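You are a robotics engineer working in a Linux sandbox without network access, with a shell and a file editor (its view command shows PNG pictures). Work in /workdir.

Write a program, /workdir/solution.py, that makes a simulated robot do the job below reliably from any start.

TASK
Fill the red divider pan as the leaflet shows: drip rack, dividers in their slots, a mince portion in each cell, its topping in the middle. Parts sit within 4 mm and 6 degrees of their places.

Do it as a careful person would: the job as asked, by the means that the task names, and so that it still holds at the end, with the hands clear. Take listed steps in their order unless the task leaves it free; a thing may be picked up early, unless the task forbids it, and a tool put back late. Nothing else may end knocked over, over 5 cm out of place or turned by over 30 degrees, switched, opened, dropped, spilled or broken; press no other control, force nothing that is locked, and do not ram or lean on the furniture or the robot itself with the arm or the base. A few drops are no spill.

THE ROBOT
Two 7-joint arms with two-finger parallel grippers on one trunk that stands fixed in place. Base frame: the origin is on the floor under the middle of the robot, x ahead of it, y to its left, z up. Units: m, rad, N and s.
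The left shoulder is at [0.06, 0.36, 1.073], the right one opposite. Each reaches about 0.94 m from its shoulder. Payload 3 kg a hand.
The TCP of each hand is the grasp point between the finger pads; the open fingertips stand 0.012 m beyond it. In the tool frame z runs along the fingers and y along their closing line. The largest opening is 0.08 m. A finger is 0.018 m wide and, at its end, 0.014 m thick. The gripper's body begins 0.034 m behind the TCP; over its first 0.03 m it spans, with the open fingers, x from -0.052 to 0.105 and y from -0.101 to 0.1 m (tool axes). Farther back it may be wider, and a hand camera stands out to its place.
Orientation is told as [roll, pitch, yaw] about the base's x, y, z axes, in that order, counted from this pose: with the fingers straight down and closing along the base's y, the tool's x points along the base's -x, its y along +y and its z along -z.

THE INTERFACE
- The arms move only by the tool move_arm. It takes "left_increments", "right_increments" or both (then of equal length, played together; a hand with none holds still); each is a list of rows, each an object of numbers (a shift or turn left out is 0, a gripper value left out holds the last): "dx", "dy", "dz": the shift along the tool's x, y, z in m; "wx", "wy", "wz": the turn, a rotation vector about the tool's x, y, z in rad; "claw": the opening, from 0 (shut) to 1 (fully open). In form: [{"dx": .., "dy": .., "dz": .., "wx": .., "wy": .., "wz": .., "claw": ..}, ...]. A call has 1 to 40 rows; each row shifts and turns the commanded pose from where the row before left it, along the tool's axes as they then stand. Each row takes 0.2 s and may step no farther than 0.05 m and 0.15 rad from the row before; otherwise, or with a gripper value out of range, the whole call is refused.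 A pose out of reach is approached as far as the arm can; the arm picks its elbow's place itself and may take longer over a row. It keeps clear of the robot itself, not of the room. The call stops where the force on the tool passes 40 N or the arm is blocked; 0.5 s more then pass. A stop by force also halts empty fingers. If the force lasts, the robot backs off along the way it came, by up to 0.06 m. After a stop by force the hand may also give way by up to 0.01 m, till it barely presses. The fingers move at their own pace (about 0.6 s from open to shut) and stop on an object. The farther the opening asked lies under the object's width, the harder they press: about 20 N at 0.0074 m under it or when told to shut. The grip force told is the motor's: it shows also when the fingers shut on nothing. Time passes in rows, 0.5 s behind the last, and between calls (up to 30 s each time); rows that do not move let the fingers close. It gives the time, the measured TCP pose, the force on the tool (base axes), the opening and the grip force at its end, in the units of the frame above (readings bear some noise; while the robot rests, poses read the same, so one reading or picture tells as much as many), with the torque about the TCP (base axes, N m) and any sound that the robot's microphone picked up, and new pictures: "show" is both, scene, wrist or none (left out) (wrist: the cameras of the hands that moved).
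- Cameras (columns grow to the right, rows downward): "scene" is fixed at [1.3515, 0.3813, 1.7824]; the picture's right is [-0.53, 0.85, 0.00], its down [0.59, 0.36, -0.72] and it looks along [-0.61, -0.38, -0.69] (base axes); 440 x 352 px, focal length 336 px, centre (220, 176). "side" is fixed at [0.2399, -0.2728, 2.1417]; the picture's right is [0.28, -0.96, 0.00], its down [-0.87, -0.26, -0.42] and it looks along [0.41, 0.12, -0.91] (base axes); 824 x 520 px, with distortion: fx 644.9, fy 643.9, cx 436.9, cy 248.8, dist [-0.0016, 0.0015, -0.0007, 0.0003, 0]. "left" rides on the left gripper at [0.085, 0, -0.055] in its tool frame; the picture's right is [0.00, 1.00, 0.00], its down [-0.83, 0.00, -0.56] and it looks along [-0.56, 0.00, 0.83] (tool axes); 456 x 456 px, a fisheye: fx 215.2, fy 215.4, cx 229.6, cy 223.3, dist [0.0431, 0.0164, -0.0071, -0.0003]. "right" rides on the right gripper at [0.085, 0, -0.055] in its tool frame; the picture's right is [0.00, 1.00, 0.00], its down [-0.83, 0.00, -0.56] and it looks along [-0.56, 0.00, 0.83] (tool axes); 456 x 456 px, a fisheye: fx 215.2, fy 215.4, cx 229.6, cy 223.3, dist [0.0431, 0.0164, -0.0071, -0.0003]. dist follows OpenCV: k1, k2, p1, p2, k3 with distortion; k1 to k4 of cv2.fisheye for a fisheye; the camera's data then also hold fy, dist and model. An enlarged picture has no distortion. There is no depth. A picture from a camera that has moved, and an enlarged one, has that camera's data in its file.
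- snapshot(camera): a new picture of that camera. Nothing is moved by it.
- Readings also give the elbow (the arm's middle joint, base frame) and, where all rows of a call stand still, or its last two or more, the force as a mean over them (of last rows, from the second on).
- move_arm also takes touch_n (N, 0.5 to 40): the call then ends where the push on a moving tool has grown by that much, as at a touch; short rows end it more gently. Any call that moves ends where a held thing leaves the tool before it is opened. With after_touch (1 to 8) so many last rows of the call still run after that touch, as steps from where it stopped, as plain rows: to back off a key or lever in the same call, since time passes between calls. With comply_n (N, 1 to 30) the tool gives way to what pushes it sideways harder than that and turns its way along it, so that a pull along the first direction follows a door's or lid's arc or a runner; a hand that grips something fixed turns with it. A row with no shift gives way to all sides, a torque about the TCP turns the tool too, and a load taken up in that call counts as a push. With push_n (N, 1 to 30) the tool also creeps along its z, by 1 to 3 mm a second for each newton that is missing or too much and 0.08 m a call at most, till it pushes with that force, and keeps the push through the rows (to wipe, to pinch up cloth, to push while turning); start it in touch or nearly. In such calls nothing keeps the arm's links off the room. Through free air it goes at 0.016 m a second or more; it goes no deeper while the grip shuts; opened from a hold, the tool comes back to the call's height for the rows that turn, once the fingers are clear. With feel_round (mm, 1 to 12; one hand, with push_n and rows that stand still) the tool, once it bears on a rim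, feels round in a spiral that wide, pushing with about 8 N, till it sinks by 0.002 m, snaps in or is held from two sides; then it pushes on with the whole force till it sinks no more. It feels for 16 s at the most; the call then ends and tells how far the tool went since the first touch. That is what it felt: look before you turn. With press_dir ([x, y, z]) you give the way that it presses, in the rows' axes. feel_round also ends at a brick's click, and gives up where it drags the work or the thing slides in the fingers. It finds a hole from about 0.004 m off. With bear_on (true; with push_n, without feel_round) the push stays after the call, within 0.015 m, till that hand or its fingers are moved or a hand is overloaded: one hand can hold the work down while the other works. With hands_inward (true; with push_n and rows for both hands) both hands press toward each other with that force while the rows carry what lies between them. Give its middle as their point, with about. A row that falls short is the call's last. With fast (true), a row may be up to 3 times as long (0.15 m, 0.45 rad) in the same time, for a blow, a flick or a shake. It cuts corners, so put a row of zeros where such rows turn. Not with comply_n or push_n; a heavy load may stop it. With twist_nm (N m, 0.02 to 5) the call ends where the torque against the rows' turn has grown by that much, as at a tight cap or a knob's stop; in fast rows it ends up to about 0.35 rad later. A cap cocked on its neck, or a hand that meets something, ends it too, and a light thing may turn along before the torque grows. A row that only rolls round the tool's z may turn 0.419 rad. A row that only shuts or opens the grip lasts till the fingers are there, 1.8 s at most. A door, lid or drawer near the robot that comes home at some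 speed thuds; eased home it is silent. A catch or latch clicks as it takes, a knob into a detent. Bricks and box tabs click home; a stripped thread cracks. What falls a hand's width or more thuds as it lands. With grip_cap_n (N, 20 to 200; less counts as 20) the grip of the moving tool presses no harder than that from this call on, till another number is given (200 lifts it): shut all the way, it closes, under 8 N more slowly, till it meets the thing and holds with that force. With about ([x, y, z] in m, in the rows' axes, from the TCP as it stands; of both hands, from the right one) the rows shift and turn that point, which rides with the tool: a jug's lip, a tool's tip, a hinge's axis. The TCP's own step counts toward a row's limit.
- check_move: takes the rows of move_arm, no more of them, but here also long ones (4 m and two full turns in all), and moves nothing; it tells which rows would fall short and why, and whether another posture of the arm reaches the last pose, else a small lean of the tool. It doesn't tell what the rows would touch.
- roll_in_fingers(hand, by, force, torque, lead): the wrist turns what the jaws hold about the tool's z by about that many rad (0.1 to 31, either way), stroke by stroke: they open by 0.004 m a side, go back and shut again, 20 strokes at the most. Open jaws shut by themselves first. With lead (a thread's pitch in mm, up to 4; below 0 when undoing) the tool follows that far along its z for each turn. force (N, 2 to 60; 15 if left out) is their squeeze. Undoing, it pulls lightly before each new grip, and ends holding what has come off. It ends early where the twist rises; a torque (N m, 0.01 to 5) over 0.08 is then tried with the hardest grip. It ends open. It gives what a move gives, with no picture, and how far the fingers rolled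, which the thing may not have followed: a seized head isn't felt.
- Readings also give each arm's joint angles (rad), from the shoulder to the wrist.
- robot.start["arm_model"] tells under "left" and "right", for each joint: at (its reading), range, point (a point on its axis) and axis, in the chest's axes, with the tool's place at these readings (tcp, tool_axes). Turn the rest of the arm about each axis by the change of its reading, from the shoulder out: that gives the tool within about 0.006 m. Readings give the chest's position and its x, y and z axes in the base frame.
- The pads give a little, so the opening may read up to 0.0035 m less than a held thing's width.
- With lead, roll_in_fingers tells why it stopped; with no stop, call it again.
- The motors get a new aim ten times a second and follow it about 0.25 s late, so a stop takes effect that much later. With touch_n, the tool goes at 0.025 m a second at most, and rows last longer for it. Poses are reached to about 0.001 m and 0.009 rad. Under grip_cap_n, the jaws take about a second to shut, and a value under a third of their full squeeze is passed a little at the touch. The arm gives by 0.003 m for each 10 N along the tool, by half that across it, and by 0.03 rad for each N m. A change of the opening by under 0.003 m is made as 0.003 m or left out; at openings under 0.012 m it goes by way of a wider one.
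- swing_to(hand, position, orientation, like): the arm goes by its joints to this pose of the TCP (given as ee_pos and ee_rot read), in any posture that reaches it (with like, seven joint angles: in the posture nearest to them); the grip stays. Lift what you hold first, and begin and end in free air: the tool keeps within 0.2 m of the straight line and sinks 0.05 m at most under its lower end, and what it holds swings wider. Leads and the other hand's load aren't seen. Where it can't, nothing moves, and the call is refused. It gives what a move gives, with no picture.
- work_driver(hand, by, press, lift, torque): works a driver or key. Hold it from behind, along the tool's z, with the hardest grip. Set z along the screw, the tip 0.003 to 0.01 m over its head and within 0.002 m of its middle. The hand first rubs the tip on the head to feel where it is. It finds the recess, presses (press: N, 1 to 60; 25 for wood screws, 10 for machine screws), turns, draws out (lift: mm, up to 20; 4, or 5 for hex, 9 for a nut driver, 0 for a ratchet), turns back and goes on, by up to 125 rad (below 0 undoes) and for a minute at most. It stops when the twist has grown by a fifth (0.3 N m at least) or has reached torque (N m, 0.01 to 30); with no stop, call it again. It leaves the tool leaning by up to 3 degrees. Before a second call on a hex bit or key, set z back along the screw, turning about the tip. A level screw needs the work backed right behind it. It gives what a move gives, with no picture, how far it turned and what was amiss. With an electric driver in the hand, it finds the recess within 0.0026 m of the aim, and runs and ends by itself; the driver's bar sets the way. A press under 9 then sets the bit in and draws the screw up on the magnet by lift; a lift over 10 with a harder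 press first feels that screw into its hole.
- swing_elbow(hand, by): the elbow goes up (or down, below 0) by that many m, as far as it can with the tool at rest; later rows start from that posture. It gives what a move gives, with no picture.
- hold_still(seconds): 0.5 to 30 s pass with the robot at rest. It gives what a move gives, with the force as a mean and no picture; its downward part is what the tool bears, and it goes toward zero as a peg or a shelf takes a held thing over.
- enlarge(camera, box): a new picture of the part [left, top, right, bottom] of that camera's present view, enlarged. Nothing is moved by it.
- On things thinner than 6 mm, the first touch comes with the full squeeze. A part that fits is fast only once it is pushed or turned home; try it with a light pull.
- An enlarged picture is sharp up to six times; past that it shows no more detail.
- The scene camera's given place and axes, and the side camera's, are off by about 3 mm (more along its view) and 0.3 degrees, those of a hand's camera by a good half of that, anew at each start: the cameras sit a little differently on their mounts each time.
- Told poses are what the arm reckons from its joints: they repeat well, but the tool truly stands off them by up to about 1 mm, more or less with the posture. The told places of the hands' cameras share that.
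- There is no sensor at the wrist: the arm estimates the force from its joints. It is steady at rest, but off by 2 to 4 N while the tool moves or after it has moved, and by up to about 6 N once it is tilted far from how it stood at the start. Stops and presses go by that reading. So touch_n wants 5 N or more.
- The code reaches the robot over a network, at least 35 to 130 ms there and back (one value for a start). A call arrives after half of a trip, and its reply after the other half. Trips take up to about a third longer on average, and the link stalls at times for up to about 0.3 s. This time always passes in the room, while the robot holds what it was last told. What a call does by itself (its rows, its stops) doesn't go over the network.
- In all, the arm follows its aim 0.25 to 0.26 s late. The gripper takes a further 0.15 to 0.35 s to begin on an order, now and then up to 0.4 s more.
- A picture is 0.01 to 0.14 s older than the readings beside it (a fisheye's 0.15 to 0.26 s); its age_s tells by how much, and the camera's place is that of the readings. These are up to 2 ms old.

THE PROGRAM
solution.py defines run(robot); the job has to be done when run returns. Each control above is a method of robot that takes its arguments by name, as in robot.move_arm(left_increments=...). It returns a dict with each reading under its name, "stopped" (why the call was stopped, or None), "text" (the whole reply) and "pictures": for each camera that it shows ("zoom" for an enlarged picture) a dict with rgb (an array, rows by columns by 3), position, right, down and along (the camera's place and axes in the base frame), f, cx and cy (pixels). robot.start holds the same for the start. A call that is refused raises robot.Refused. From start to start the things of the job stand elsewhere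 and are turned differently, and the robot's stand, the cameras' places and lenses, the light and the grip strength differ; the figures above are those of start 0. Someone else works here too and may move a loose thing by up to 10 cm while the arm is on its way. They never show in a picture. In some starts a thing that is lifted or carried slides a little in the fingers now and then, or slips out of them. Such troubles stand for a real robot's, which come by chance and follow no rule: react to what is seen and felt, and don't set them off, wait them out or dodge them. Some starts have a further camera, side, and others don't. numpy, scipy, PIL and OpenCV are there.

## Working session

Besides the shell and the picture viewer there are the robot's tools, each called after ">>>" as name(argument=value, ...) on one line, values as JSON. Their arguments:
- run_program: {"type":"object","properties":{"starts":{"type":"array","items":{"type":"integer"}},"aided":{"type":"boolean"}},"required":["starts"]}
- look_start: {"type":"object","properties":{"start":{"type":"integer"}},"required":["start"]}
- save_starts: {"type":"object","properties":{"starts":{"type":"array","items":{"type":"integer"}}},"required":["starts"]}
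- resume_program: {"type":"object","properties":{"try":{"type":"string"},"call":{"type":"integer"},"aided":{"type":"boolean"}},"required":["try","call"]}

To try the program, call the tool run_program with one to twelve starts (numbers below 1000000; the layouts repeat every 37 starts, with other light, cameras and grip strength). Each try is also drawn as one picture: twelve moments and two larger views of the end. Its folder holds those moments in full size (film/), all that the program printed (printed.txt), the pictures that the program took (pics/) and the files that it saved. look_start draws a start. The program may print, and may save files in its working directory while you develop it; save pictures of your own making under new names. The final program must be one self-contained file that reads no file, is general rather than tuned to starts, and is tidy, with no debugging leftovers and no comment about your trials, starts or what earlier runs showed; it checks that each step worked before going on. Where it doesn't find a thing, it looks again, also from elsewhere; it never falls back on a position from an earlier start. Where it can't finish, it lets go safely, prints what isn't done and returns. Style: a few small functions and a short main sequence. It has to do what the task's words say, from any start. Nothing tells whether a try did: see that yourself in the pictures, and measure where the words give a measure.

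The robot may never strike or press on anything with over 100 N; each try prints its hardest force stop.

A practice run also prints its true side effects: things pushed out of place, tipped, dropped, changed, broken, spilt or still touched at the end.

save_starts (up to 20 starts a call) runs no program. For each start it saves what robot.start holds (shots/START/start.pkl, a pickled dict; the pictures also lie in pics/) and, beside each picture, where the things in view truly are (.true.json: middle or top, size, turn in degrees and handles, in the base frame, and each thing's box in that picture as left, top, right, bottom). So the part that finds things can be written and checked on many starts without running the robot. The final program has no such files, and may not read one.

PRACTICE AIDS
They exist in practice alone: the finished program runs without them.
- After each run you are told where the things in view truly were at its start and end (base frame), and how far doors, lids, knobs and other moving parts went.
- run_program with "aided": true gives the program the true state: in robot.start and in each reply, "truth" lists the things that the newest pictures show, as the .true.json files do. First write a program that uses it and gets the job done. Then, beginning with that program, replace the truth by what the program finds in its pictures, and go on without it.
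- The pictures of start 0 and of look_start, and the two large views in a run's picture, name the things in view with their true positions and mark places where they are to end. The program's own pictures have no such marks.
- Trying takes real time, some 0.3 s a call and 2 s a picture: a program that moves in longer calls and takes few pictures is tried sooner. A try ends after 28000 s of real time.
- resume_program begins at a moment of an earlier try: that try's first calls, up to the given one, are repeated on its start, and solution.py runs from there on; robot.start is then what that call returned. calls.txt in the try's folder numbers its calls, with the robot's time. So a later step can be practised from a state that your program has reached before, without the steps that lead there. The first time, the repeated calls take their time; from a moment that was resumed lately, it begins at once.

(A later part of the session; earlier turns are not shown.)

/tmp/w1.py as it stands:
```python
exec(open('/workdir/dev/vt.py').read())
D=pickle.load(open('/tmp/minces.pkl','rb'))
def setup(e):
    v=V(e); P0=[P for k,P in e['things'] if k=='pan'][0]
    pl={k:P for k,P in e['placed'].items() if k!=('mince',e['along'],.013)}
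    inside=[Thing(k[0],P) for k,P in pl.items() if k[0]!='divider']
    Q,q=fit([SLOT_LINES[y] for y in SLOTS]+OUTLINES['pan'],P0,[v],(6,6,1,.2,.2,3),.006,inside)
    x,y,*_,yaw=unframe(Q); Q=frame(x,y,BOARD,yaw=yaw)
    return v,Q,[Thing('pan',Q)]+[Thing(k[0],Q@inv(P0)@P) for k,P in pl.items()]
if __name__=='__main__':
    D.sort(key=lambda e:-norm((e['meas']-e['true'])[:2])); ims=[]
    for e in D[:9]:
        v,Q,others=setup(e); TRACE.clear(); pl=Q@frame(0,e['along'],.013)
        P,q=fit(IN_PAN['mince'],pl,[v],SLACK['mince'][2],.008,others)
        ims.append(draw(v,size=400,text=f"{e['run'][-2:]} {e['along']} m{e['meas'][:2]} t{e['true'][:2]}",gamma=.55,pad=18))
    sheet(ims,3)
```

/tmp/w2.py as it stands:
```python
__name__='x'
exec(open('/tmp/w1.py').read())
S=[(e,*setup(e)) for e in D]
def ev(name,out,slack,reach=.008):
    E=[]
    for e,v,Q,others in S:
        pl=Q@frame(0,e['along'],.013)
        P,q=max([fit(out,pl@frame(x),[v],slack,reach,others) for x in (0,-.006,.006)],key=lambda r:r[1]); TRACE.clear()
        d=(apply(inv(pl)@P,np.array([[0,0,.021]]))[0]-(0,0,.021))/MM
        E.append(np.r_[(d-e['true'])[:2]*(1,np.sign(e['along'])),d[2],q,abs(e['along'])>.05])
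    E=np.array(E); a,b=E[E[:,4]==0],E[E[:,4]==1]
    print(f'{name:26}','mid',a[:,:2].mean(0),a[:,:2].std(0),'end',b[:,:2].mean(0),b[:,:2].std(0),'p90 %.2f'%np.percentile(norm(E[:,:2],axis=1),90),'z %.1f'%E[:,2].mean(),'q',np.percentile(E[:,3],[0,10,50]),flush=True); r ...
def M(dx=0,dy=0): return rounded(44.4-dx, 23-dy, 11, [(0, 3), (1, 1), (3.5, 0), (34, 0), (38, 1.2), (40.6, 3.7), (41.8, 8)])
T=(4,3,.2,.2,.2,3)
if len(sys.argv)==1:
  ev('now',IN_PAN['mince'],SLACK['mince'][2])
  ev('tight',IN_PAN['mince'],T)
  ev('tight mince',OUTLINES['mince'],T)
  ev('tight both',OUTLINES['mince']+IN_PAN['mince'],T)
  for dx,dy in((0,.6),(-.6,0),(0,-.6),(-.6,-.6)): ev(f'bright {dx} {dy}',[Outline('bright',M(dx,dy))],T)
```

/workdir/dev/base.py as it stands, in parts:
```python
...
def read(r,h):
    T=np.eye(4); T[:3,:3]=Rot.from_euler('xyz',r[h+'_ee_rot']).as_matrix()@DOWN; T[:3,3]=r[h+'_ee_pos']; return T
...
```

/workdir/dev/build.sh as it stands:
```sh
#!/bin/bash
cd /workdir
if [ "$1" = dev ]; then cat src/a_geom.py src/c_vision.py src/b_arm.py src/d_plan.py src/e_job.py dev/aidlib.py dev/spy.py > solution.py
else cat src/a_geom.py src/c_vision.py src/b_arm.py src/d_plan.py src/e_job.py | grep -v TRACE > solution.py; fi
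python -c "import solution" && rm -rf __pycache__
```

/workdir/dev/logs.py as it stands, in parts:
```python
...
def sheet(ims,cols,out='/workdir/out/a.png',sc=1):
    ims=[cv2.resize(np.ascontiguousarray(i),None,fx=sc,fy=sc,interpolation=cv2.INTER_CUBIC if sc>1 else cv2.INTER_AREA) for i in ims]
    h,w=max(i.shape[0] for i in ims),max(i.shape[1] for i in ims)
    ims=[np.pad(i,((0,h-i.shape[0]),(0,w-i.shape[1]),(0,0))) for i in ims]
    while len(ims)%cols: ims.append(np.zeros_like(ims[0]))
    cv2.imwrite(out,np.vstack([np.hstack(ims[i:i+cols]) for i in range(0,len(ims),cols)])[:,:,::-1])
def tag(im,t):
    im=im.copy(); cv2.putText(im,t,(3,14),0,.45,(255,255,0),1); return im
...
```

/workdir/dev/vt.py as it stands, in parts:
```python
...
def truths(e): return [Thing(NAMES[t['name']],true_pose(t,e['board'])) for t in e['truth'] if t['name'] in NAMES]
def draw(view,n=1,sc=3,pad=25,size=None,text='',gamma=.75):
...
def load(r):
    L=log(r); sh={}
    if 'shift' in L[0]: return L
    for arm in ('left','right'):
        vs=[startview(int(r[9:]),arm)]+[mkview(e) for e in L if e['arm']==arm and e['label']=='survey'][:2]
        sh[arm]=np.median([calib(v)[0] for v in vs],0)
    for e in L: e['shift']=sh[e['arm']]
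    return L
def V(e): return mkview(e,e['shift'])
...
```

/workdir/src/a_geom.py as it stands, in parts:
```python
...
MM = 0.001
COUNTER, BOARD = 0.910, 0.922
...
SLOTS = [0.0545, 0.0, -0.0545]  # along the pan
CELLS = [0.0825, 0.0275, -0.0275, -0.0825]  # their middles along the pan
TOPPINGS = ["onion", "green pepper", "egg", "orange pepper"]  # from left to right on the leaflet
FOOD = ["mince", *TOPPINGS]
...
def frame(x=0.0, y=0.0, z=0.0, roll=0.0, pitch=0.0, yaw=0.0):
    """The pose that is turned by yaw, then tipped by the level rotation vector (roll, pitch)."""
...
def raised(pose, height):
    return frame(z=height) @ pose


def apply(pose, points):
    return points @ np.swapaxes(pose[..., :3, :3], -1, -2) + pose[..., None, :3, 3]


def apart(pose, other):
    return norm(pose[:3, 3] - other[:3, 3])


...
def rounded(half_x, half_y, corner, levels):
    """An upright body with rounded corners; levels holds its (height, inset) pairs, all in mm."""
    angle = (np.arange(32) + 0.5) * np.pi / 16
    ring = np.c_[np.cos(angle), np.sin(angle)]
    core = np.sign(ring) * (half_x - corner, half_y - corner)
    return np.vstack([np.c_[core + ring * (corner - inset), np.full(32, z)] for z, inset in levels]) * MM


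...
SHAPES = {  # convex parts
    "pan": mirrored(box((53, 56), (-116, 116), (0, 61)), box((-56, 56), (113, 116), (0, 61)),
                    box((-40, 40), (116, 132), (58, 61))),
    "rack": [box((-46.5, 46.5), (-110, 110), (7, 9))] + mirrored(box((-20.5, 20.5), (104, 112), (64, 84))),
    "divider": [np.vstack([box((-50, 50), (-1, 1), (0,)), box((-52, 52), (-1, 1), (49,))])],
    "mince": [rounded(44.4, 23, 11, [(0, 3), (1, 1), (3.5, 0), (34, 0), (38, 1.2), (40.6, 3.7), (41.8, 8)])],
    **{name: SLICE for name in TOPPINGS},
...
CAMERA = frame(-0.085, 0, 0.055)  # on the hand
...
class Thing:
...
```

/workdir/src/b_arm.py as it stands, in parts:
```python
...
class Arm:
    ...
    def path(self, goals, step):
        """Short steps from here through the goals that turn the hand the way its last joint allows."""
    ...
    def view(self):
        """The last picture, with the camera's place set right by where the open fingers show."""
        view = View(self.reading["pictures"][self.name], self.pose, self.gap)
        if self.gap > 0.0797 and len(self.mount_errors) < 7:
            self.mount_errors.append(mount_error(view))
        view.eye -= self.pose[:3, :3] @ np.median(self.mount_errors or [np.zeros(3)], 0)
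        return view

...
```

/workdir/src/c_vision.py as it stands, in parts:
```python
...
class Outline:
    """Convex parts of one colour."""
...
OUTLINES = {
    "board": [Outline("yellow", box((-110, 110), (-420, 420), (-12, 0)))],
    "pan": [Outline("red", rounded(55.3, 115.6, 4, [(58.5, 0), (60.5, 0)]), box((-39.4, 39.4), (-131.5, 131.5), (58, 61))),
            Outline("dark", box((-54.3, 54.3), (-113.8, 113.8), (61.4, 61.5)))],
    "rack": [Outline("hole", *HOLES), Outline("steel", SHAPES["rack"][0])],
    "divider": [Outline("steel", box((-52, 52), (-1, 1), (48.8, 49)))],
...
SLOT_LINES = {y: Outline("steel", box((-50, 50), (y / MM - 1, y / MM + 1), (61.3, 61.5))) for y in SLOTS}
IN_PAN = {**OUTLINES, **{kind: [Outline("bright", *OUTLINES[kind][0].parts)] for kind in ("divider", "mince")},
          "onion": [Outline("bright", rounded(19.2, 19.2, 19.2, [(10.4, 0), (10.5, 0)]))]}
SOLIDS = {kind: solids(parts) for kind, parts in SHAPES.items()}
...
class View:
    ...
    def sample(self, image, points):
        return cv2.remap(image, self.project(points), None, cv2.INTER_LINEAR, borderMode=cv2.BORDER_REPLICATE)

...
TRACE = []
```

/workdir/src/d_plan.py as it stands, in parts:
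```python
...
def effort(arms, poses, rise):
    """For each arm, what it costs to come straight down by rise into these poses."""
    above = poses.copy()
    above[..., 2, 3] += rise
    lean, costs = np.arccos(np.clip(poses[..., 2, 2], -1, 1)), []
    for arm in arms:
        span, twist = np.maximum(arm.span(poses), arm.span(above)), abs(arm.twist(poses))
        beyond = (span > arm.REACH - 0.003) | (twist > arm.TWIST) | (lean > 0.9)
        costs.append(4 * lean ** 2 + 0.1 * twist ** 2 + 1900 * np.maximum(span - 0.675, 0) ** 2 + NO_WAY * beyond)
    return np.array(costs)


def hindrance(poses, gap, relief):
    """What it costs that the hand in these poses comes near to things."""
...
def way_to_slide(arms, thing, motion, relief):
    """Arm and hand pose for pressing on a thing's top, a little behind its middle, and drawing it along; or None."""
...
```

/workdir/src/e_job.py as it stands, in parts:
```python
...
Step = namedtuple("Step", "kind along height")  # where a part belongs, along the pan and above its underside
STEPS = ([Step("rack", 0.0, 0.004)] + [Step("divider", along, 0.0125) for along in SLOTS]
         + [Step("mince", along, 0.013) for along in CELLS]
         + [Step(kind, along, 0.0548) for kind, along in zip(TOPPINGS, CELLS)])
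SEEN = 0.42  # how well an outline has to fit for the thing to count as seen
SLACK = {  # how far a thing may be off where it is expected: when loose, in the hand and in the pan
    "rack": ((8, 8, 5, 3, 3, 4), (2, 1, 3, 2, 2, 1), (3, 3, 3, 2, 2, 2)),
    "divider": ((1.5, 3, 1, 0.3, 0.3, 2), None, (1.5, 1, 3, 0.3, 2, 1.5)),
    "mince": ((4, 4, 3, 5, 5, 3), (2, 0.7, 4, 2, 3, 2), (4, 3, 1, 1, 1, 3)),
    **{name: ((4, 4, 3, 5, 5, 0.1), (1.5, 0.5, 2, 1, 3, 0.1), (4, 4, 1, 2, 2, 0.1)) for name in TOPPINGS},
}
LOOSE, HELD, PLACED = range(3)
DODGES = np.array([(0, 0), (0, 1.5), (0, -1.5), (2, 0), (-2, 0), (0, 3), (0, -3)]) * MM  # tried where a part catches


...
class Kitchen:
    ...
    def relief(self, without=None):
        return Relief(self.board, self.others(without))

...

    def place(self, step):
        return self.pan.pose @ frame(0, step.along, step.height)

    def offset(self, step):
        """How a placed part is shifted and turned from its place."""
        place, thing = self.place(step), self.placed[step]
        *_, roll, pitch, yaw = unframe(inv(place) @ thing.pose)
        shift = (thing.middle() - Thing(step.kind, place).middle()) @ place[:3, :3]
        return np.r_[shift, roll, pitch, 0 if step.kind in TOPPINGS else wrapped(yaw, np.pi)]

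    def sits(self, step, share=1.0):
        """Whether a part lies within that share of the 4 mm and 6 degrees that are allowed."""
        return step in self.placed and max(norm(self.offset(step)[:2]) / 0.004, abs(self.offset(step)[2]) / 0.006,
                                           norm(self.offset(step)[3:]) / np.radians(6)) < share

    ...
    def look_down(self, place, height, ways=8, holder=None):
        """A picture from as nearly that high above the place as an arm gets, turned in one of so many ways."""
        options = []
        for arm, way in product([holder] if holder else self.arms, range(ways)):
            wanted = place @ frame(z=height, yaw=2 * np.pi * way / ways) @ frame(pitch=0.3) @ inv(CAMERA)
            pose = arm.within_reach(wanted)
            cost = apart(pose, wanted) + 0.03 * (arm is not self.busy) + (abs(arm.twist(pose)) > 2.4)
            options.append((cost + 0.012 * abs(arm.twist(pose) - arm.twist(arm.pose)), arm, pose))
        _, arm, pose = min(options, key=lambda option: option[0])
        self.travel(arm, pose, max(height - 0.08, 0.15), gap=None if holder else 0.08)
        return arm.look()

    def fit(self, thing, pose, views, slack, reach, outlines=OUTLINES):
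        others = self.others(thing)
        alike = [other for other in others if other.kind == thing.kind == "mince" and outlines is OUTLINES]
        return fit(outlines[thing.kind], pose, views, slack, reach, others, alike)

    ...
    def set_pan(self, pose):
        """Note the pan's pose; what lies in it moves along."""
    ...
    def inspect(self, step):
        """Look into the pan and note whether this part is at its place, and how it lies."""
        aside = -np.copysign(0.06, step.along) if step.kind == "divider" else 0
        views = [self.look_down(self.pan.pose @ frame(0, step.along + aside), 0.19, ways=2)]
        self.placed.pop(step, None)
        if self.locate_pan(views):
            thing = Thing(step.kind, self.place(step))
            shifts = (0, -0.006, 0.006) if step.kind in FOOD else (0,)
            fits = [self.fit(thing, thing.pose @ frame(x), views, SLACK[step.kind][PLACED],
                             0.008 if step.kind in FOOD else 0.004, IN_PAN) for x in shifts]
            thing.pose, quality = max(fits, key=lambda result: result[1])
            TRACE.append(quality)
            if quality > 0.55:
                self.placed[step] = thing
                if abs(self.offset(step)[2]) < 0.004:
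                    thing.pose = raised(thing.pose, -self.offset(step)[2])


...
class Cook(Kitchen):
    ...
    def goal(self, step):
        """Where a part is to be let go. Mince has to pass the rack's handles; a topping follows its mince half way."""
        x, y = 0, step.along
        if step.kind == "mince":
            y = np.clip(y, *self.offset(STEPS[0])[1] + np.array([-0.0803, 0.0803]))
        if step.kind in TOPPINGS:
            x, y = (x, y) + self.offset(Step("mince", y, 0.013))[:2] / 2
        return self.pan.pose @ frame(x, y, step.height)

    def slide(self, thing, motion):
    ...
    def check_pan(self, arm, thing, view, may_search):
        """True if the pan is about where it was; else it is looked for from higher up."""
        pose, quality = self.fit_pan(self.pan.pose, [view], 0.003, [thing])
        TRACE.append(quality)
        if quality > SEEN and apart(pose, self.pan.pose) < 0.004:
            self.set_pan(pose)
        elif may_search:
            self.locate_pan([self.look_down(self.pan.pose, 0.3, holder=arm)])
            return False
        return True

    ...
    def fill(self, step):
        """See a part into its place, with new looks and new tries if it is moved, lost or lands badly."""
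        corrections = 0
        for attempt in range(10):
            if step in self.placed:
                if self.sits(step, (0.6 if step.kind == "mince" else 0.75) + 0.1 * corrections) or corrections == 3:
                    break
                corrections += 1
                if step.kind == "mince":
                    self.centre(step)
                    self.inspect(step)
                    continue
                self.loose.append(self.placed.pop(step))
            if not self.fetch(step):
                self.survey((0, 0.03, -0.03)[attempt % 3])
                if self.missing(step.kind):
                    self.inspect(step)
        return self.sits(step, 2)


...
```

```bash
cd /workdir; grep -B5 -A6 "BAD 45 orange\|BAD 47 egg\|BAD 44 orange\|BAD 39 egg" runs/019*/notes.txt | cut -c10-140 | sed 's/.notes.txt//'
```

```text
start41-504 pre 43 orange pepper 0.58 err[-1.3, -0.6, -4.0] tilt 27/21 yaw 0.0
start41-508 STOP  the held thing left the tool; the [433.1, -199.4, 927.8] 37.1 17.1
start41-509 pinch left 37.1 17.1 lean [0.0, -6.0, 179.0]
start41-522 held 44 0.83 [0.2, 0.1, 2.3] [-0.0, -6.0, 0.0] err[3.1, -0.2, -1.1] tilt 6/5 yaw 0.0
start41-522 pan True 0.76 [-1.55, -0.39] err[-0.9, -0.4, 0.0] tilt 0/0 yaw 0.2
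start41:536 BAD 45 orange pepper -82 0.75 [1.2, 5.3, 0.0] [-0.0, 0.0, 0.0] true [1.4, 4.5, -0.3] 0 0
start41-544 pre 46 orange pepper 0.77 err[-0.9, 0.2, 0.4] tilt 1/0 yaw 0.0
start41-550 pinch left 36.4 15.1 lean [-0.0, -1.0, -1.0]
start41-554 held 47 0.83 [0.9, 0.2, -0.4] [0.0, 1.0, -0.0] err[-0.1, -0.8, -0.6] tilt 1/1 yaw 0.0
start41-554 pan True 0.84 [-0.33, -0.21] err[-0.0, -0.5, 0.0] tilt 0/0 yaw 0.5
start41-568 PUT 48 orange pepper -82 0.82 [0.8, 2.2, 0.0] [-0.0, 0.0, 0.0] true [1.4, 1.5, -0.3] 0 0
start41-573 PUT 49 onion 82 0.88 [0.7, 0.9, 0.0] [0.0, -0.0, 0.0] true [-0.4, 0.5, -0.3] 0 0

start44-498 pinch right 39.3 5.3 lean [-7.0, -10.0, -78.0]
start44-508 held 44 0.38 [0.0, 0.0, -0.0] [0.0, -0.0, -0.0] err[-2.8, -2.0, 0.6] tilt 0/1 yaw 0.0
start44-517 PAN False None [1.32, 2.87] err[1.2, 2.1, 0.0] tilt 0/0 yaw -0.3
start44-528 held 46 0.38 [0.0, -0.0, -0.0] [-0.0, -0.0, -0.0] err[-2.8, -2.0, 0.0] tilt 0/1 yaw 0.0
start44-528 PAN True 0.65 [1.95, 2.7] err[3.2, 4.8, 0.0] tilt 0/0 yaw 0.0
start44:544 BAD 47 egg -28 0.92 [9.5, -1.7, 0.0] [0.0, 0.0, 0.0] true [9.3, -1.6, -0.3] 0 0
start44-552 pre 48 egg 0.88 err[-0.9, -0.4, 1.6] tilt 0/0 yaw 0.0
start44-558 pinch left 39.3 4.0 lean [-0.0, 0.0, -44.0]
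start44-562 held 49 0.86 [-0.0, -0.3, -0.9] [0.0, 1.0, 0.0] err[-0.1, -1.0, 1.0] tilt 1/1 yaw 0.0
start44-562 pan True 0.73 [-0.5, 0.83] err[-0.8, -0.4, 0.0] tilt 0/0 yaw -0.2
start44-574 PUT 50 egg -28 0.92 [1.2, 0.3, -0.0] [0.0, 0.0, 0.0] true [1.1, 0.7, -0.3] 0 -0
start44-580 pre 51 orange pepper 0.72 err[-0.4, -0.9, 0.3] tilt 0/0 yaw 0.0

start48-520 PUT 41 egg -28 0.93 [1.8, -1.3, 0.0] [-0.0, 0.0, 0.0] true [2.0, -0.5, -0.3] 0 0
start48-537 pre 42 orange pepper 0.59 err[-0.7, 0.6, -4.0] tilt 27/21 yaw 0.0
start48-543 pinch left 38.7 2.3 lean [-0.0, -7.0, -179.0]
start48-551 held 43 0.75 [-0.2, -0.0, 3.4] [-0.0, -7.0, -0.0] err[0.4, -2.3, -1.2] tilt 7/6 yaw 0.0
start48-551 pan True 0.95 [-0.09, 2.37] err[0.1, 1.8, 0.0] tilt 0/0 yaw 0.2
start48:565 BAD 44 orange pepper -82 0.76 [0.5, 3.9, -0.0] [0.0, -0.0, 0.0] true [0.0, 4.5, -0.3] 0 0
start48-580 pre 45 orange pepper 0.69 err[1.5, -1.3, -0.3] tilt 1/0 yaw 0.0
start48-586 pinch right 38.5 2.7 lean [-1.0, -0.0, 90.0]
start48-590 held 46 0.78 [0.7, -0.7, 0.2] [-0.0, -1.0, 0.0] err[1.0, -0.9, -0.9] tilt 1/2 yaw 0.0
start48-596 PAN False None [1.37, -2.5] err[0.2, -1.1, 0.0] tilt 0/0 yaw 0.5
start48-604 held 48 0.8 [0.4, -0.4, -0.3] [-0.0, -1.0, -0.0] err[1.5, -1.0, -1.1] tilt 1/1 yaw 0.0
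start48-604 pan True 0.88 [1.86, -0.3] err[2.1, -1.4, 0.0] tilt 0/0 yaw 0.3

start52-425 PUT 36 green pepper 28 0.8 [2.2, -0.6, 0.0] [0.0, 0.0, 0.0] true [2.9, -0.6, -0.3] 0 -0
start52-436 pre 37 egg 0.58 err[1.6, 0.9, -0.3] tilt 34/35 yaw 0.0
start52-441 pinch right 39.4 4.1 lean [5.0, -8.0, -77.0]
start52-451 held 38 0.53 [-0.2, 0.1, -0.6] [-0.0, 5.0, -0.0] err[-2.2, -0.4, -1.6] tilt 4/4 yaw 0.0
start52-451 pan True 0.7 [-0.33, 0.67] err[0.1, 1.1, 0.0] tilt 0/0 yaw 0.7
start52:468 BAD 39 egg -28 0.93 [-1.6, 2.7, -0.0] [-0.0, 0.0, 0.0] true [-1.7, 3.6, -0.3] 0 0
start52-476 pre 40 egg 0.85 err[-2.7, 0.2, 1.1] tilt 1/0 yaw 0.0
start52-482 pinch left 39.4 4.7 lean [0.0, 1.0, 5.0]
start52-486 held 41 0.91 [0.2, 0.5, 0.8] [0.0, -0.0, -0.0] err[-1.8, 0.2, 0.5] tilt 0/1 yaw 0.0
start52-486 pan True 0.85 [-1.61, -0.64] err[-1.4, 0.4, 0.0] tilt 0/0 yaw 0.2
start52-498 PUT 42 egg -28 0.93 [-1.2, -0.1, -0.0] [-0.0, 0.0, 0.0] true [-0.9, 0.5, -0.3] 0 0
start52-506 pre 43 orange pepper 0.81 err[-0.7, 0.8, -0.8] tilt 23/22 yaw 0.0
```

```bash
cd /workdir; cat > /tmp/w3.py <<'E'
exec(open('/workdir/dev/vt.py').read())
ims=[]
for r,i in (('019_start44',44),('019_start44',46),('019_start52',38),('019_start58',38),('019_start48',46),('019_start41',44)):
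    e=load(r)[i]; v=V(e); T=truths(e); P0=[P for k,P in e['things'] if k=='pan'][0]
    held=min([t for t in T if t.kind==e['kind']],key=lambda t:apart(t.pose,e['pose']))
    inside=[Thing(k[0],P) for k,P in e['placed'].items() if k[0]!='divider']+[held]
    TRACE.clear(); Q,q=fit([SLOT_LINES[y] for y in SLOTS]+OUTLINES['pan'],P0,[v],(3,3,1,.2,.2,1.5),.003,inside); n=len(TRACE)//9; keep=TRACE[-n:]
    TRACE.clear(); H,qh=fit(OUTLINES[held.kind],held.pose,[v],SLACK[held.kind][1],.004); m=len(TRACE)//9; TRACE[:]=keep+TRACE[-m:]
    ims.append(draw(v,n+m,size=560,text=f'{r} {i} pan {q:.2f} held {qh:.2f}')); print(v.rgb.mean((0,1)), (v.eye-P0[:3,3])/MM)
sheet(ims,3)
E
python /tmp/w3.py
```

```text
[96.17 76.43 66.23] [-59.98 -63.73  79.46]
[86.78 68.99 59.89] [-59.5  -63.51  79.35]
[81.66 67.84 58.72] [-114.16  -58.1    95.36]
[85.86 65.28 52.06] [  30.88 -104.24   98.57]
[95.   82.18 66.03] [   3.89 -165.62  170.6 ]
[120.78 107.13  89.23] [-25.52  -1.03 139.97]
```

View /workdir/out/a.png

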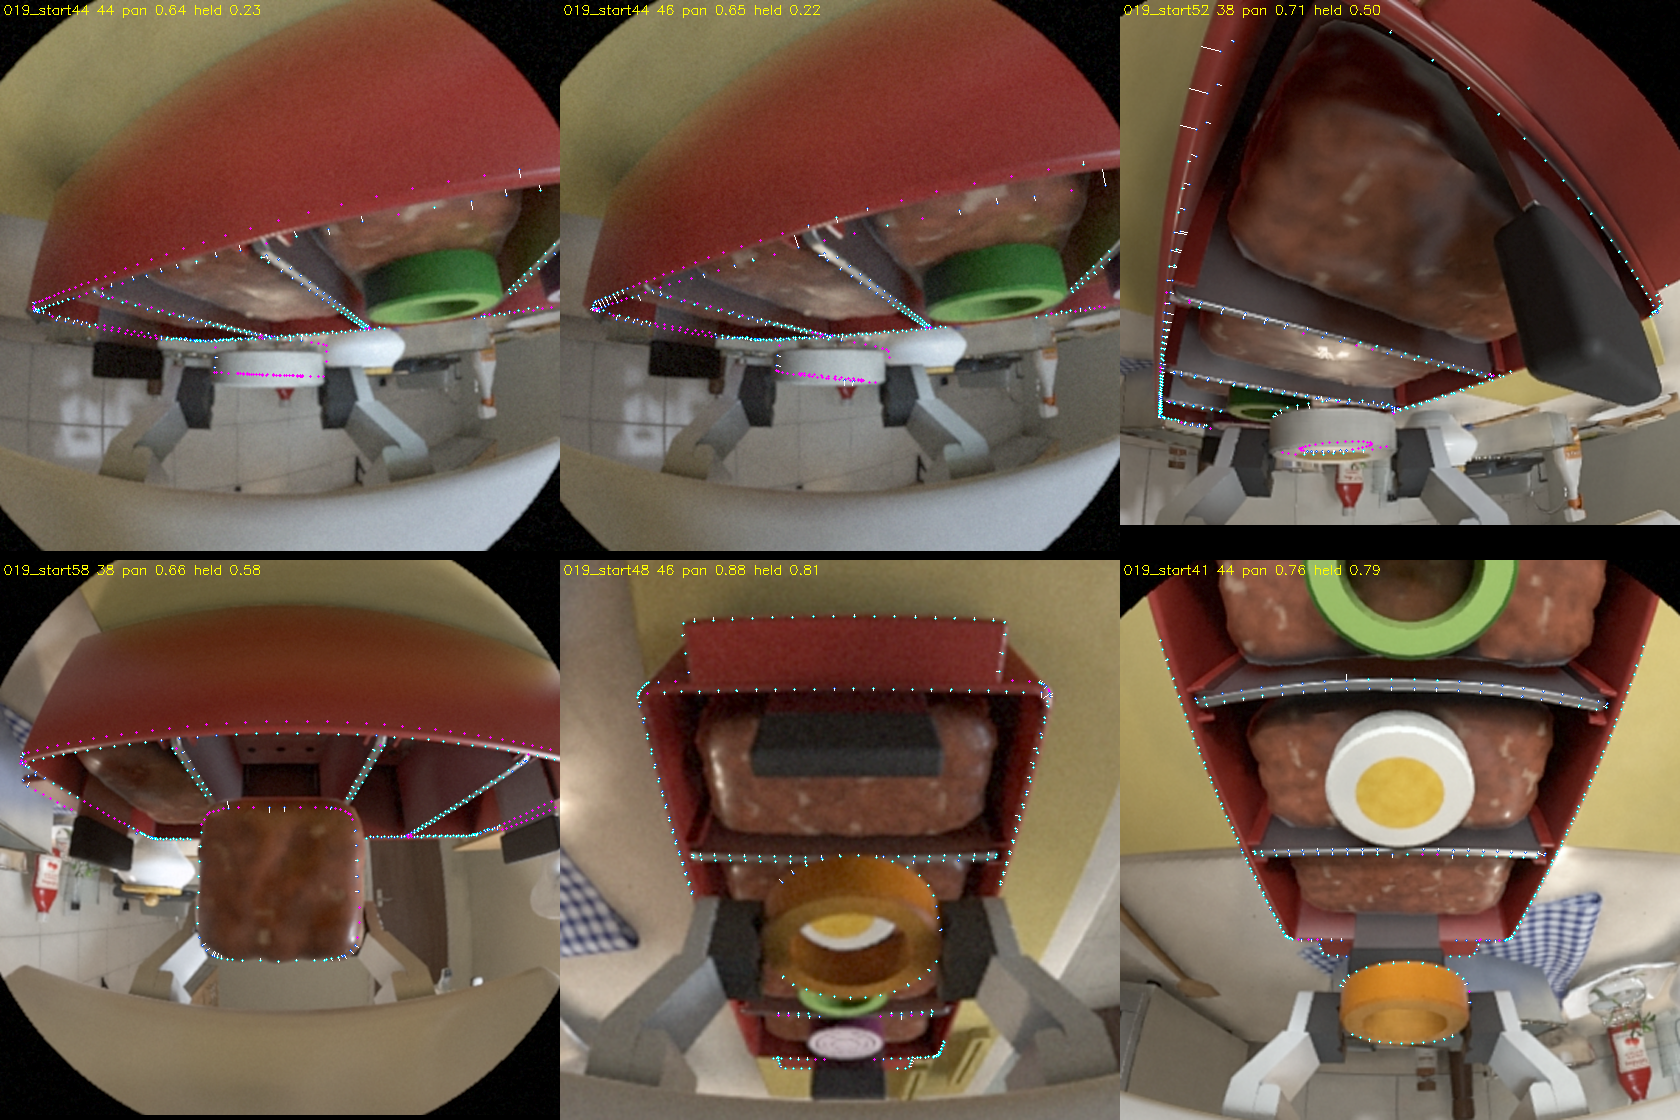

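```bash
cd /workdir; cat dev/plantest.py; cat > /tmp/w4.py <<'E'
import sys; sys.argv.append('x')
exec(open('/tmp/w2.py').read())
for dx,dy in((-.6,0),(-.6,-.5),(-1,-.3)): ev(f'both {dx} {dy}',[Outline(c,M(dx,dy)) for c in('mince','bright')],T)
E
python /tmp/w4.py
```

```text
import sys,time; sys.path.insert(0,'/workdir/dev')
import common
exec(''.join(open('/workdir/'+f).read() for f in ('src/a_geom.py','src/c_vision.py','src/b_arm.py','src/d_plan.py','src/e_job.py','dev/aidlib.py')))
class R: start=None
for s in (map(int,sys.argv[1:]) if sys.argv[1:] else range(37)):
    k=Cook(R); T=common.truth(s); k.board=true_board(T); things=[Thing(NAMES[t['name']],true_pose(t,k.board)) for t in T if t['name'] in NAMES]
    k.set_pan([t for t in things if t.kind=='pan'][0].pose); k.loose=[t for t in things if t.kind!='pan']; o=f'{s:2d}'; t0=time.time()
    for step in STEPS:
        o+=' '+step.kind[0]+':'
        for leg in range(5):
            goal=k.goal(step); routes=[(*route(k.arms,step.kind,t.pose,goal,k.relief(t)),t) for t in k.loose if t.kind==step.kind]
            if not routes: o+='none'; k.placed[step]=Thing(step.kind,goal); break
            cost,stop,th=min(routes,key=lambda o:o[0]+20*apart(o[2].pose,goal)); rel=k.relief(th)
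            if cost>NO_WAY:
                m=best_shift(k.arms,th,rel); o+=f'SLIDE{(m[:2,3]/MM).round()}'
                x,y,*_,yaw=unframe(th.pose); th.pose=rests(th.kind,frame(x+m[0,3]*.8,y+m[1,3]*.8,yaw=yaw),k.board)[0]; continue
            costs,poses,gaps=ways_to_take(k.arms,th.kind,th.pose,rel); costs+=ways_to_put(k.arms,th.kind,goal if stop is None else stop,rel)[0].min(2,keepdims=True)
            a,h,t=np.unravel_index(costs.argmin(),costs.shape)
            o+=f'{"LR"[a]}{abs(np.degrees(unframe(holds(th.kind)[h])[4])):.0f}'+(f'({costs.min():.0f})' if costs.min()>14 else '')
            if stop is None: th.pose=goal; k.loose.remove(th); k.placed[step]=th; break
            th.pose=stop
        else: k.placed[step]=Thing(step.kind,goal); o+="FAIL"
    print(o,f'{time.time()-t0:.0f}s',flush=True)
both -0.6 0                mid [ 0.39 -0.02] [0.75 0.76] end [0.52 0.73] [0.81 0.85] p90 1.99 z 0.1 q [0.62 0.68 0.79]
both -0.6 -0.5             mid [ 0.46 -0.04] [0.76 0.68] end [0.53 0.43] [0.8  0.83] p90 1.83 z 0.0 q [0.61 0.67 0.79]
both -1 -0.3               mid [ 0.43 -0.  ] [0.75 0.67] end [0.5  0.57] [0.77 0.88] p90 1.94 z -0.1 q [0.62 0.68 0.78]
```

```bash
cd /workdir; python - <<'E'
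def sub(f,a,b):
    s=open(f).read(); assert s.count(a)==1,(f,a,s.count(a)); open(f,'w').write(s.replace(a,b))
J='src/e_job.py'
sub('src/a_geom.py','rounded(44.4, 23, 11,','rounded(45, 23.5, 11,')
sub('src/c_vision.py','''IN_PAN = {**OUTLINES, **{kind: [Outline("bright", *OUTLINES[kind][0].parts)] for kind in ("divider", "mince")},
          "onion":''','''IN_PAN = {**OUTLINES, "divider": [Outline("bright", *OUTLINES["divider"][0].parts)],
          "mince": [Outline(colour, *SHAPES["mince"]) for colour in ("mince", "bright")],
          "onion":''')
sub(J,'(4, 3, 1, 1, 1, 3))','(4, 3, 0.2, 0.2, 0.2, 3))')
sub(J,'(4, 4, 1, 2, 2, 0.1))','(4, 4, 0.3, 2, 2, 0.1))')
sub(J,'''            if quality > 0.55:
                self.placed[step] = thing
                if abs(self.offset(step)[2]) < 0.004:
                    thing.pose = raised(thing.pose, -self.offset(step)[2])
''','''            if quality > 0.5:
                self.placed[step] = thing
''')
sub(J,'''    def place(self, step):
        return self.pan.pose @ frame(0, step.along, step.height)
''','''    def place(self, step):
        """Where a part belongs; a topping half way between the middles of its cell and of its portion."""
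        portion = STEPS[STEPS.index(step) - len(CELLS)]
        x, y = self.offset(portion)[:2] / 2 if step.kind in TOPPINGS and portion in self.placed else (0, 0)
        return self.pan.pose @ frame(x, y + step.along, step.height)
''')
sub(J,'''        """Where a part is to be let go. Mince has to pass the rack's handles; a topping follows its mince half way."""
        x, y = 0, step.along
        if step.kind == "mince":
            y = np.clip(y, *self.offset(STEPS[0])[1] + np.array([-0.0803, 0.0803]))
        if step.kind in TOPPINGS:
            x, y = (x, y) + self.offset(Step("mince", y, 0.013))[:2] / 2
        return self.pan.pose @ frame(x, y, step.height)
''','''        """Where a part is to be let go: at its place, but mince far enough in to pass the rack's handles."""
        if step.kind != "mince":
            return self.place(step)
        along = np.clip(step.along, *self.offset(STEPS[0])[1] + np.array([-0.0803, 0.0803]))
        return self.pan.pose @ frame(0, along, step.height)
''')
sub(J,'''self.sits(step, (0.6 if step.kind == "mince" else 0.75) + 0.1 * corrections) or corrections == 3''','''self.sits(step, AIMS.get(step.kind, 0.65) + 0.12 * corrections) or corrections == 3''')
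sub(J,'''LOOSE, HELD, PLACED = range(3)
''','''LOOSE, HELD, PLACED = range(3)
AIMS = {"rack": 0.9, "divider": 0.9, "mince": 0.42}  # a part is corrected if it is off by more than this share
''')
sub(J,'cost = apart(pose, wanted) + 0.03','cost = 2 * apart(pose, wanted) + 0.03')
sub(J,'''        aside = -np.copysign(0.06, step.along) if step.kind == "divider" else 0
        views = [self.look_down(self.pan.pose @ frame(0, step.along + aside), 0.19, ways=2)]''','''        aside = -np.copysign(0.06, step.along) if step.kind == "divider" else 0
        views = [self.look_down(self.pan.pose @ frame(0, step.along + aside), 0.19, 4 if step.kind in FOOD else 2)]''')
sub(J,'''        if quality > SEEN and apart(pose, self.pan.pose) < 0.004:
            self.set_pan(pose)
''','''        steep = view.eye[2] > BOARD + 0.115
        if quality > SEEN and apart(pose, self.pan.pose) < (0.004 if steep else 0.007):
            self.set_pan(pose if steep else self.pan.pose)
''')
sub('src/d_plan.py','''    lean, costs = np.arccos(np.clip(poses[..., 2, 2], -1, 1)), []
''','''    lean, costs = np.arccos(np.clip(poses[..., 2, 2], -1, 1)), []
    flat_view = 40 * np.maximum(0.04 - poses[..., 2, :3] @ CAMERA[:3, 3], 0)
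''')
sub('src/d_plan.py','''    return np.array(costs)


def hindrance''','''    return np.array(costs) + flat_view


def hindrance''')
s=open('dev/plantest.py').read()
s=s.replace("if stop is None: th.pose=goal; k.loose.remove(th); k.placed[step]=th; break","""if stop is None:
                th.pose=goal; k.loose.remove(th); k.placed[step]=th
                if step.kind=='mince':
                    for d in ((3,0),(-3,0),(0,3),(0,-3)):
                        th.pose=goal@frame(*np.array(d)*MM); o+='' if way_to_slide(k.arms,th,k.place(step)@inv(th.pose),k.relief(th)) else '!'
                    th.pose=goal
                break""")
open('dev/plantest.py','w').write(s)
E
(python dev/plantest.py $(seq 0 18) > /tmp/p1.txt 2>&1 &) ; python dev/plantest.py $(seq 19 36) > /tmp/p2.txt 2>&1; sleep 20; cat /tmp/p1.txt /tmp/p2.txt
```

```text
 0 r:L10 d:L0 d:L0 d:L0 m:L0 m:L30 m:R20 m:SLIDE[-27. -47.]R10 o:L20 g:L10 e:R30 o:L10 11s
 1 r:L10 d:L0 d:L0 d:L0 m:R10(15) m:R10 m:R0 m:R0 o:R10 g:L0 e:R10 o:SLIDE[ -0. -30.]R10 14s
 2 r:L0 d:L0 d:L0 d:L0 m:R20(15) m:R10 m:R0 m:SLIDE[-27. -47.]R0 o:L0 g:L10 e:R0 o:L0 9s
 3 r:L0 d:L10 d:L10 d:L10 m:R50(19) m:R40 m:R30 m:SLIDE[-47. -27.]R30(19) o:L30 g:L10 e:L20 o:L20 13s
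 4 r:L0 d:L0 d:L0 d:L0 m:R0 m:R0 m:R0 m:R0 o:L0 g:L10 e:R10 o:R10 9s
 5 r:L0 d:L0 d:L0 d:L0 m:L20(15) m:L40(14) m:R30 m:SLIDE[-27. -47.]L10 o:L10 g:L10 e:L20 o:L0 10s
 6 r:L0 d:L0 d:L0 d:L0 m:L0 m:R10 m:R0 m:R0 o:R0 g:L0 e:R10 o:R0 10s
 7 r:L0 d:L0 d:L0 d:L0 m:L10 m:L10 m:L30 m:L40(18) o:L10 g:L0 e:R50 o:L0 10s
 8 r:L0 d:L10 d:L10 d:L10 m:L10 m:R40 m:R30 m:R20 o:L20 g:L20 e:R20 o:L20 15s
 9 r:L0 d:L0 d:L0 d:L0 m:L20(14) m:L30 m:R40(17) m:R20 o:L0 g:L0 e:R20 o:L10 12s
10 r:L0 d:L0 d:L0 d:L10 m:R30(15) m:SLIDE[-27. -47.]R10 m:SLIDE[-47.  27.]R10 m:R0 o:L10 g:L10 e:R10 o:R0 10s
11 r:L0 d:L0 d:L0 d:L10 m:L0 m:R10 m:R10 m:R0 o:L30 g:L10 e:R10 o:R10 10s
12 r:L0 d:L0 d:L0 d:L0 m:R10 m:R0 m:R0 m:SLIDE[-27. -47.]R0 o:L0 g:R0 e:R20 o:R0 10s
13 r:L10 d:L0 d:L0 d:L0 m:L20(15) m:L30 m:R10L0 m:SLIDE[-27. -47.]L10 o:L0 g:L0 e:L10 o:L10 10s
14 r:L30 d:L10 d:L10 d:L20 m:L10 m:R10L10 m:R40 m:SLIDE[-27. -47.]R30(15) o:L30 g:L20 e:L40 o:L20 12s
15 r:L10 d:L10 d:L0 d:L0 m:L30(19) m:L20 m:L40(15) m:R30(18) o:L20 g:L10 e:R30 o:L10 10s
16 r:L0 d:L0 d:L0 d:L0 m:R0(14) m:R0 m:R0 m:R30(16) o:L10 g:L0 e:R0 o:R0 10s
17 r:L10 d:L0 d:L10 d:L10 m:L0 m:R0L0 m:SLIDE[-54.   0.]R40 m:SLIDE[-54.   0.]R30(16) o:L30 g:L30 e:L40 o:L10 11s
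18 r:L0 d:L0 d:L0 d:L0 m:L10 m:L30 m:L40 m:SLIDE[-27. -47.]L10 o:L0 g:L0 e:R40 o:L20 10s
19 r:L0 d:L0 d:L0 d:L0 m:L10 m:L30 m:R40 m:SLIDE[-27. -47.]L10 o:L10 g:L0 e:L20 o:L10 11s
20 r:L0 d:L0 d:L0 d:L10 m:L10 m:R20 m:R10 m:R10 o:L10 g:L10 e:L10 o:R10 12s
21 r:L10 d:L30 d:L10 d:L0 m:L0L50(24) m:R10L20 m:SLIDE[-47.  27.]R10 m:R10 o:L20 g:R20 e:R10 o:R0 15s
22 r:L0 d:L0 d:L0 d:L0 m:L10 m:L20 m:L40 m:SLIDE[-27. -47.]L0 o:L10 g:L20 e:L40 o:L0 10s
23 r:L10 d:L0 d:L0 d:L0 m:L10 m:L30 m:R20 m:R10 o:L0 g:L10 e:L20 o:L0 12s
24 r:L10 d:L0 d:L0 d:L10 m:L30(17) m:L40 m:R50(14) m:SLIDE[-27. -47.]L20 o:R10L0 g:L0 e:L10 o:L10 11s
25 r:L0 d:L0 d:L0 d:L0 m:L10 m:R0 m:R0 m:R10(17) o:R0 g:R10 e:R10 o:R20 12s
26 r:L0 d:L0 d:L0 d:L10 m:L40(20) m:R0L0 m:R40 m:SLIDE[-27. -47.]R20 o:L20 g:L10 e:L0 o:L10 11s
27 r:L0 d:L0 d:L0 d:L0 m:L10 m:L10 m:L40 m:R40(15) o:L0 g:R30L0 e:L10 o:L40 22s
28 r:L0 d:L0 d:L0 d:L0 m:L0 m:R0 m:R10 m:R10 o:R0 g:R0 e:L10 o:R0 10s
29 r:L0 d:L0 d:L0 d:L10 m:R30(15) m:R10 m:SLIDE[-54.   0.]L10 m:SLIDE[-27. -47.]R0 o:L10 g:R20 e:R20 o:R0 10s
30 r:L0 d:L0 d:L10 d:L10 m:R30 m:R20 m:R10 m:SLIDE[-27. -47.]R10 o:R20 g:L0 e:L10 o:R0 10s
31 r:L0 d:L0 d:L0 d:L0 m:L0 m:R10 m:L40 m:R30L10 o:L10 g:L10 e:L10 o:L0 10s
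32 r:L0 d:L0 d:L0 d:L10 m:L0 m:R20 m:R10 m:R0 o:L10 g:L0 e:R10 o:L10 10s
33 r:L0 d:L0 d:L0 d:L0 m:R10 m:R0 m:R0 m:SLIDE[-27. -47.]R0 o:L10 g:L10 e:R10 o:L10 10s
34 r:L0 d:L0 d:L0 d:L0 m:L0 m:L0 m:L0 m:R10 o:L0 g:L0 e:L0 o:L0 10s
35 r:L10 d:L0 d:L0 d:L0 m:L30(16) m:R30 m:R20 m:SLIDE[-27. -47.]R10 o:L10 g:L30 e:L0 o:L10 9s
36 r:L0 d:L0 d:L0 d:L0 m:L0 m:L20 m:L30 m:SLIDE[-54.   0.]L0 o:L0 g:L0 e:L0 o:L0 9s
```

```bash
cd /workdir; ls shots/0 shots/0/pics; python - <<'E'
import glob,json,cv2,numpy as np
ims=[]
for s in range(40):
    best=None
    for f in glob.glob(f'shots/{s}/pics/*.true.json')+glob.glob(f'shots/{s}/*.true.json'):
        T=json.load(open(f)); T=T['things'] if isinstance(T,dict) else T
        for t in T:
            if 'leaflet' in t['name']:
                b=t['box']; a=(b[2]-b[0])*(b[3]-b[1])
                if best is None or a>best[0]: best=(a,f,b)
    if best:
        im=cv2.imread(best[1].replace('.true.json','.png')); b=np.int32(best[2]); c=im[max(b[1]-3,0):b[3]+3,max(b[0]-3,0):b[2]+3]
        c=cv2.resize(c,(200,200),interpolation=cv2.INTER_CUBIC); cv2.putText(c,f'{s} {best[1][-15:-10]}',(2,12),0,.4,(0,255,255)); ims.append(c)
print(len(ims))
ims=ims[:24]
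while len(ims)%6: ims.append(ims[0]*0)
cv2.imwrite('out/a.png',np.vstack([np.hstack(ims[i:i+6]) for i in range(0,len(ims),6)]))
E
```

```text
shots/0:
pics
start.pkl

shots/0/pics:
000_left.json
000_left.png
000_left.true.json
000_right.json
000_right.png
000_right.true.json
000_scene.json
000_scene.png
000_scene.true.json
000_side.json
000_side.png
000_side.true.json
2
```

View /workdir/out/a.png

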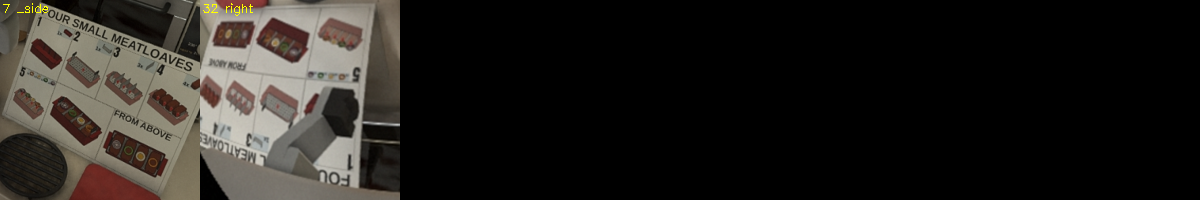

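```bash
cd /workdir; cat > /tmp/x1.py <<'E'
exec(open('/workdir/dev/vt.py').read())
import glob,os
ims=[]
for r in sorted(os.path.basename(p) for p in glob.glob('runs/01[289]_*')):
    L=load(r); B=[e['board'] for e in L if e['board'] is not None][-1]
    c=apply(B,np.array([[0.159,-0.665,0.121]]))[0]
    e=min([e for e in L[:8] if e['label']=='survey'],key=lambda e:norm(e['pic']['position']-c)); v=V(e)
    ys,zs=np.meshgrid(np.linspace(.17,-.17,280),np.linspace(.02,-.13,124))
    pts=np.dstack([c[0]+zs*.25,c[1]+ys,c[2]+zs])
    im=v.sample(e['pic']['rgb'],pts); ims.append(tag(im,r[9:]))
sheet(ims[:35],5)
E
python /tmp/x1.py
```

```text
(no output)
```

View /workdir/out/a.png

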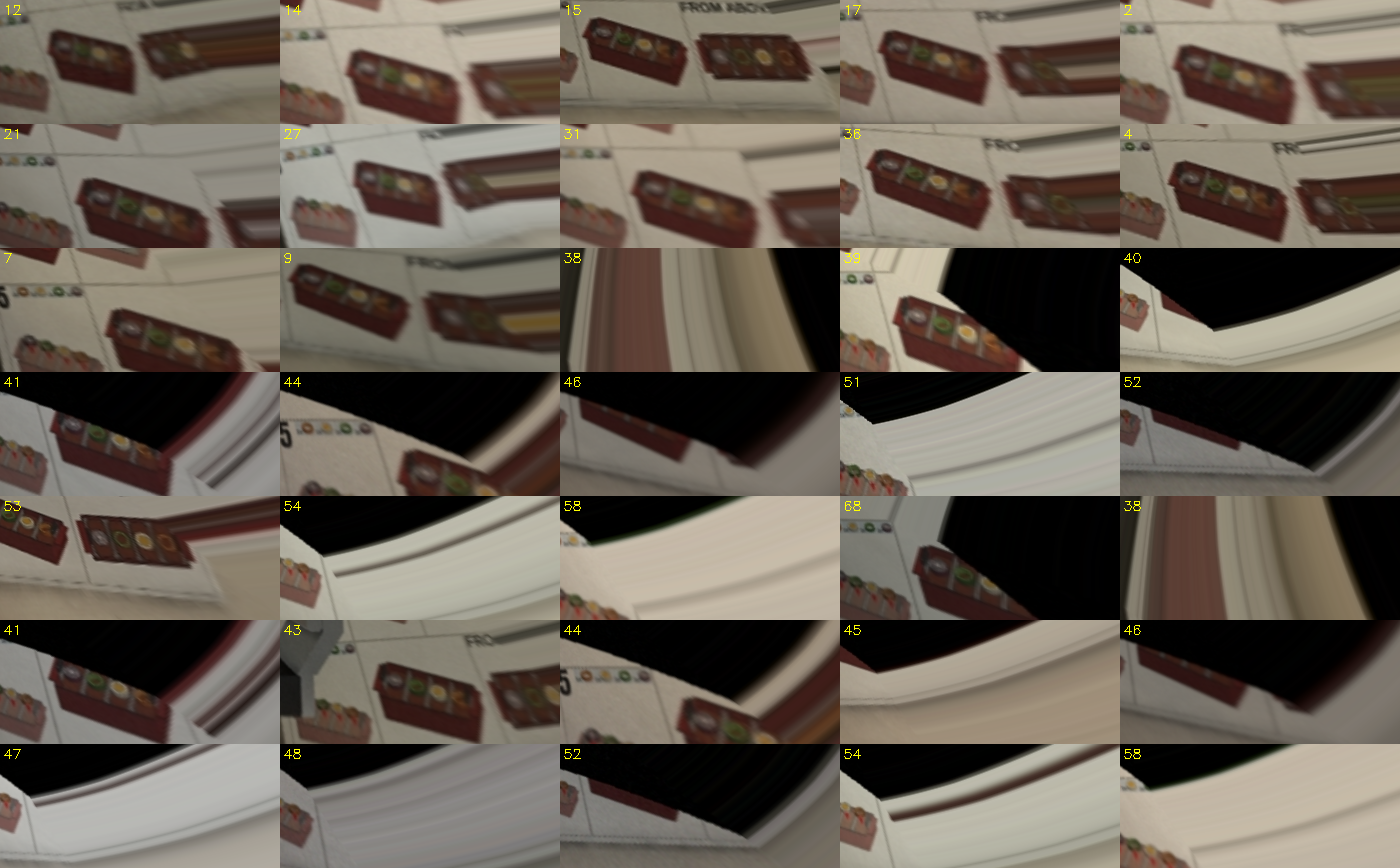

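```bash
cd /workdir; dev/build.sh dev
```

```text
(no output)
```

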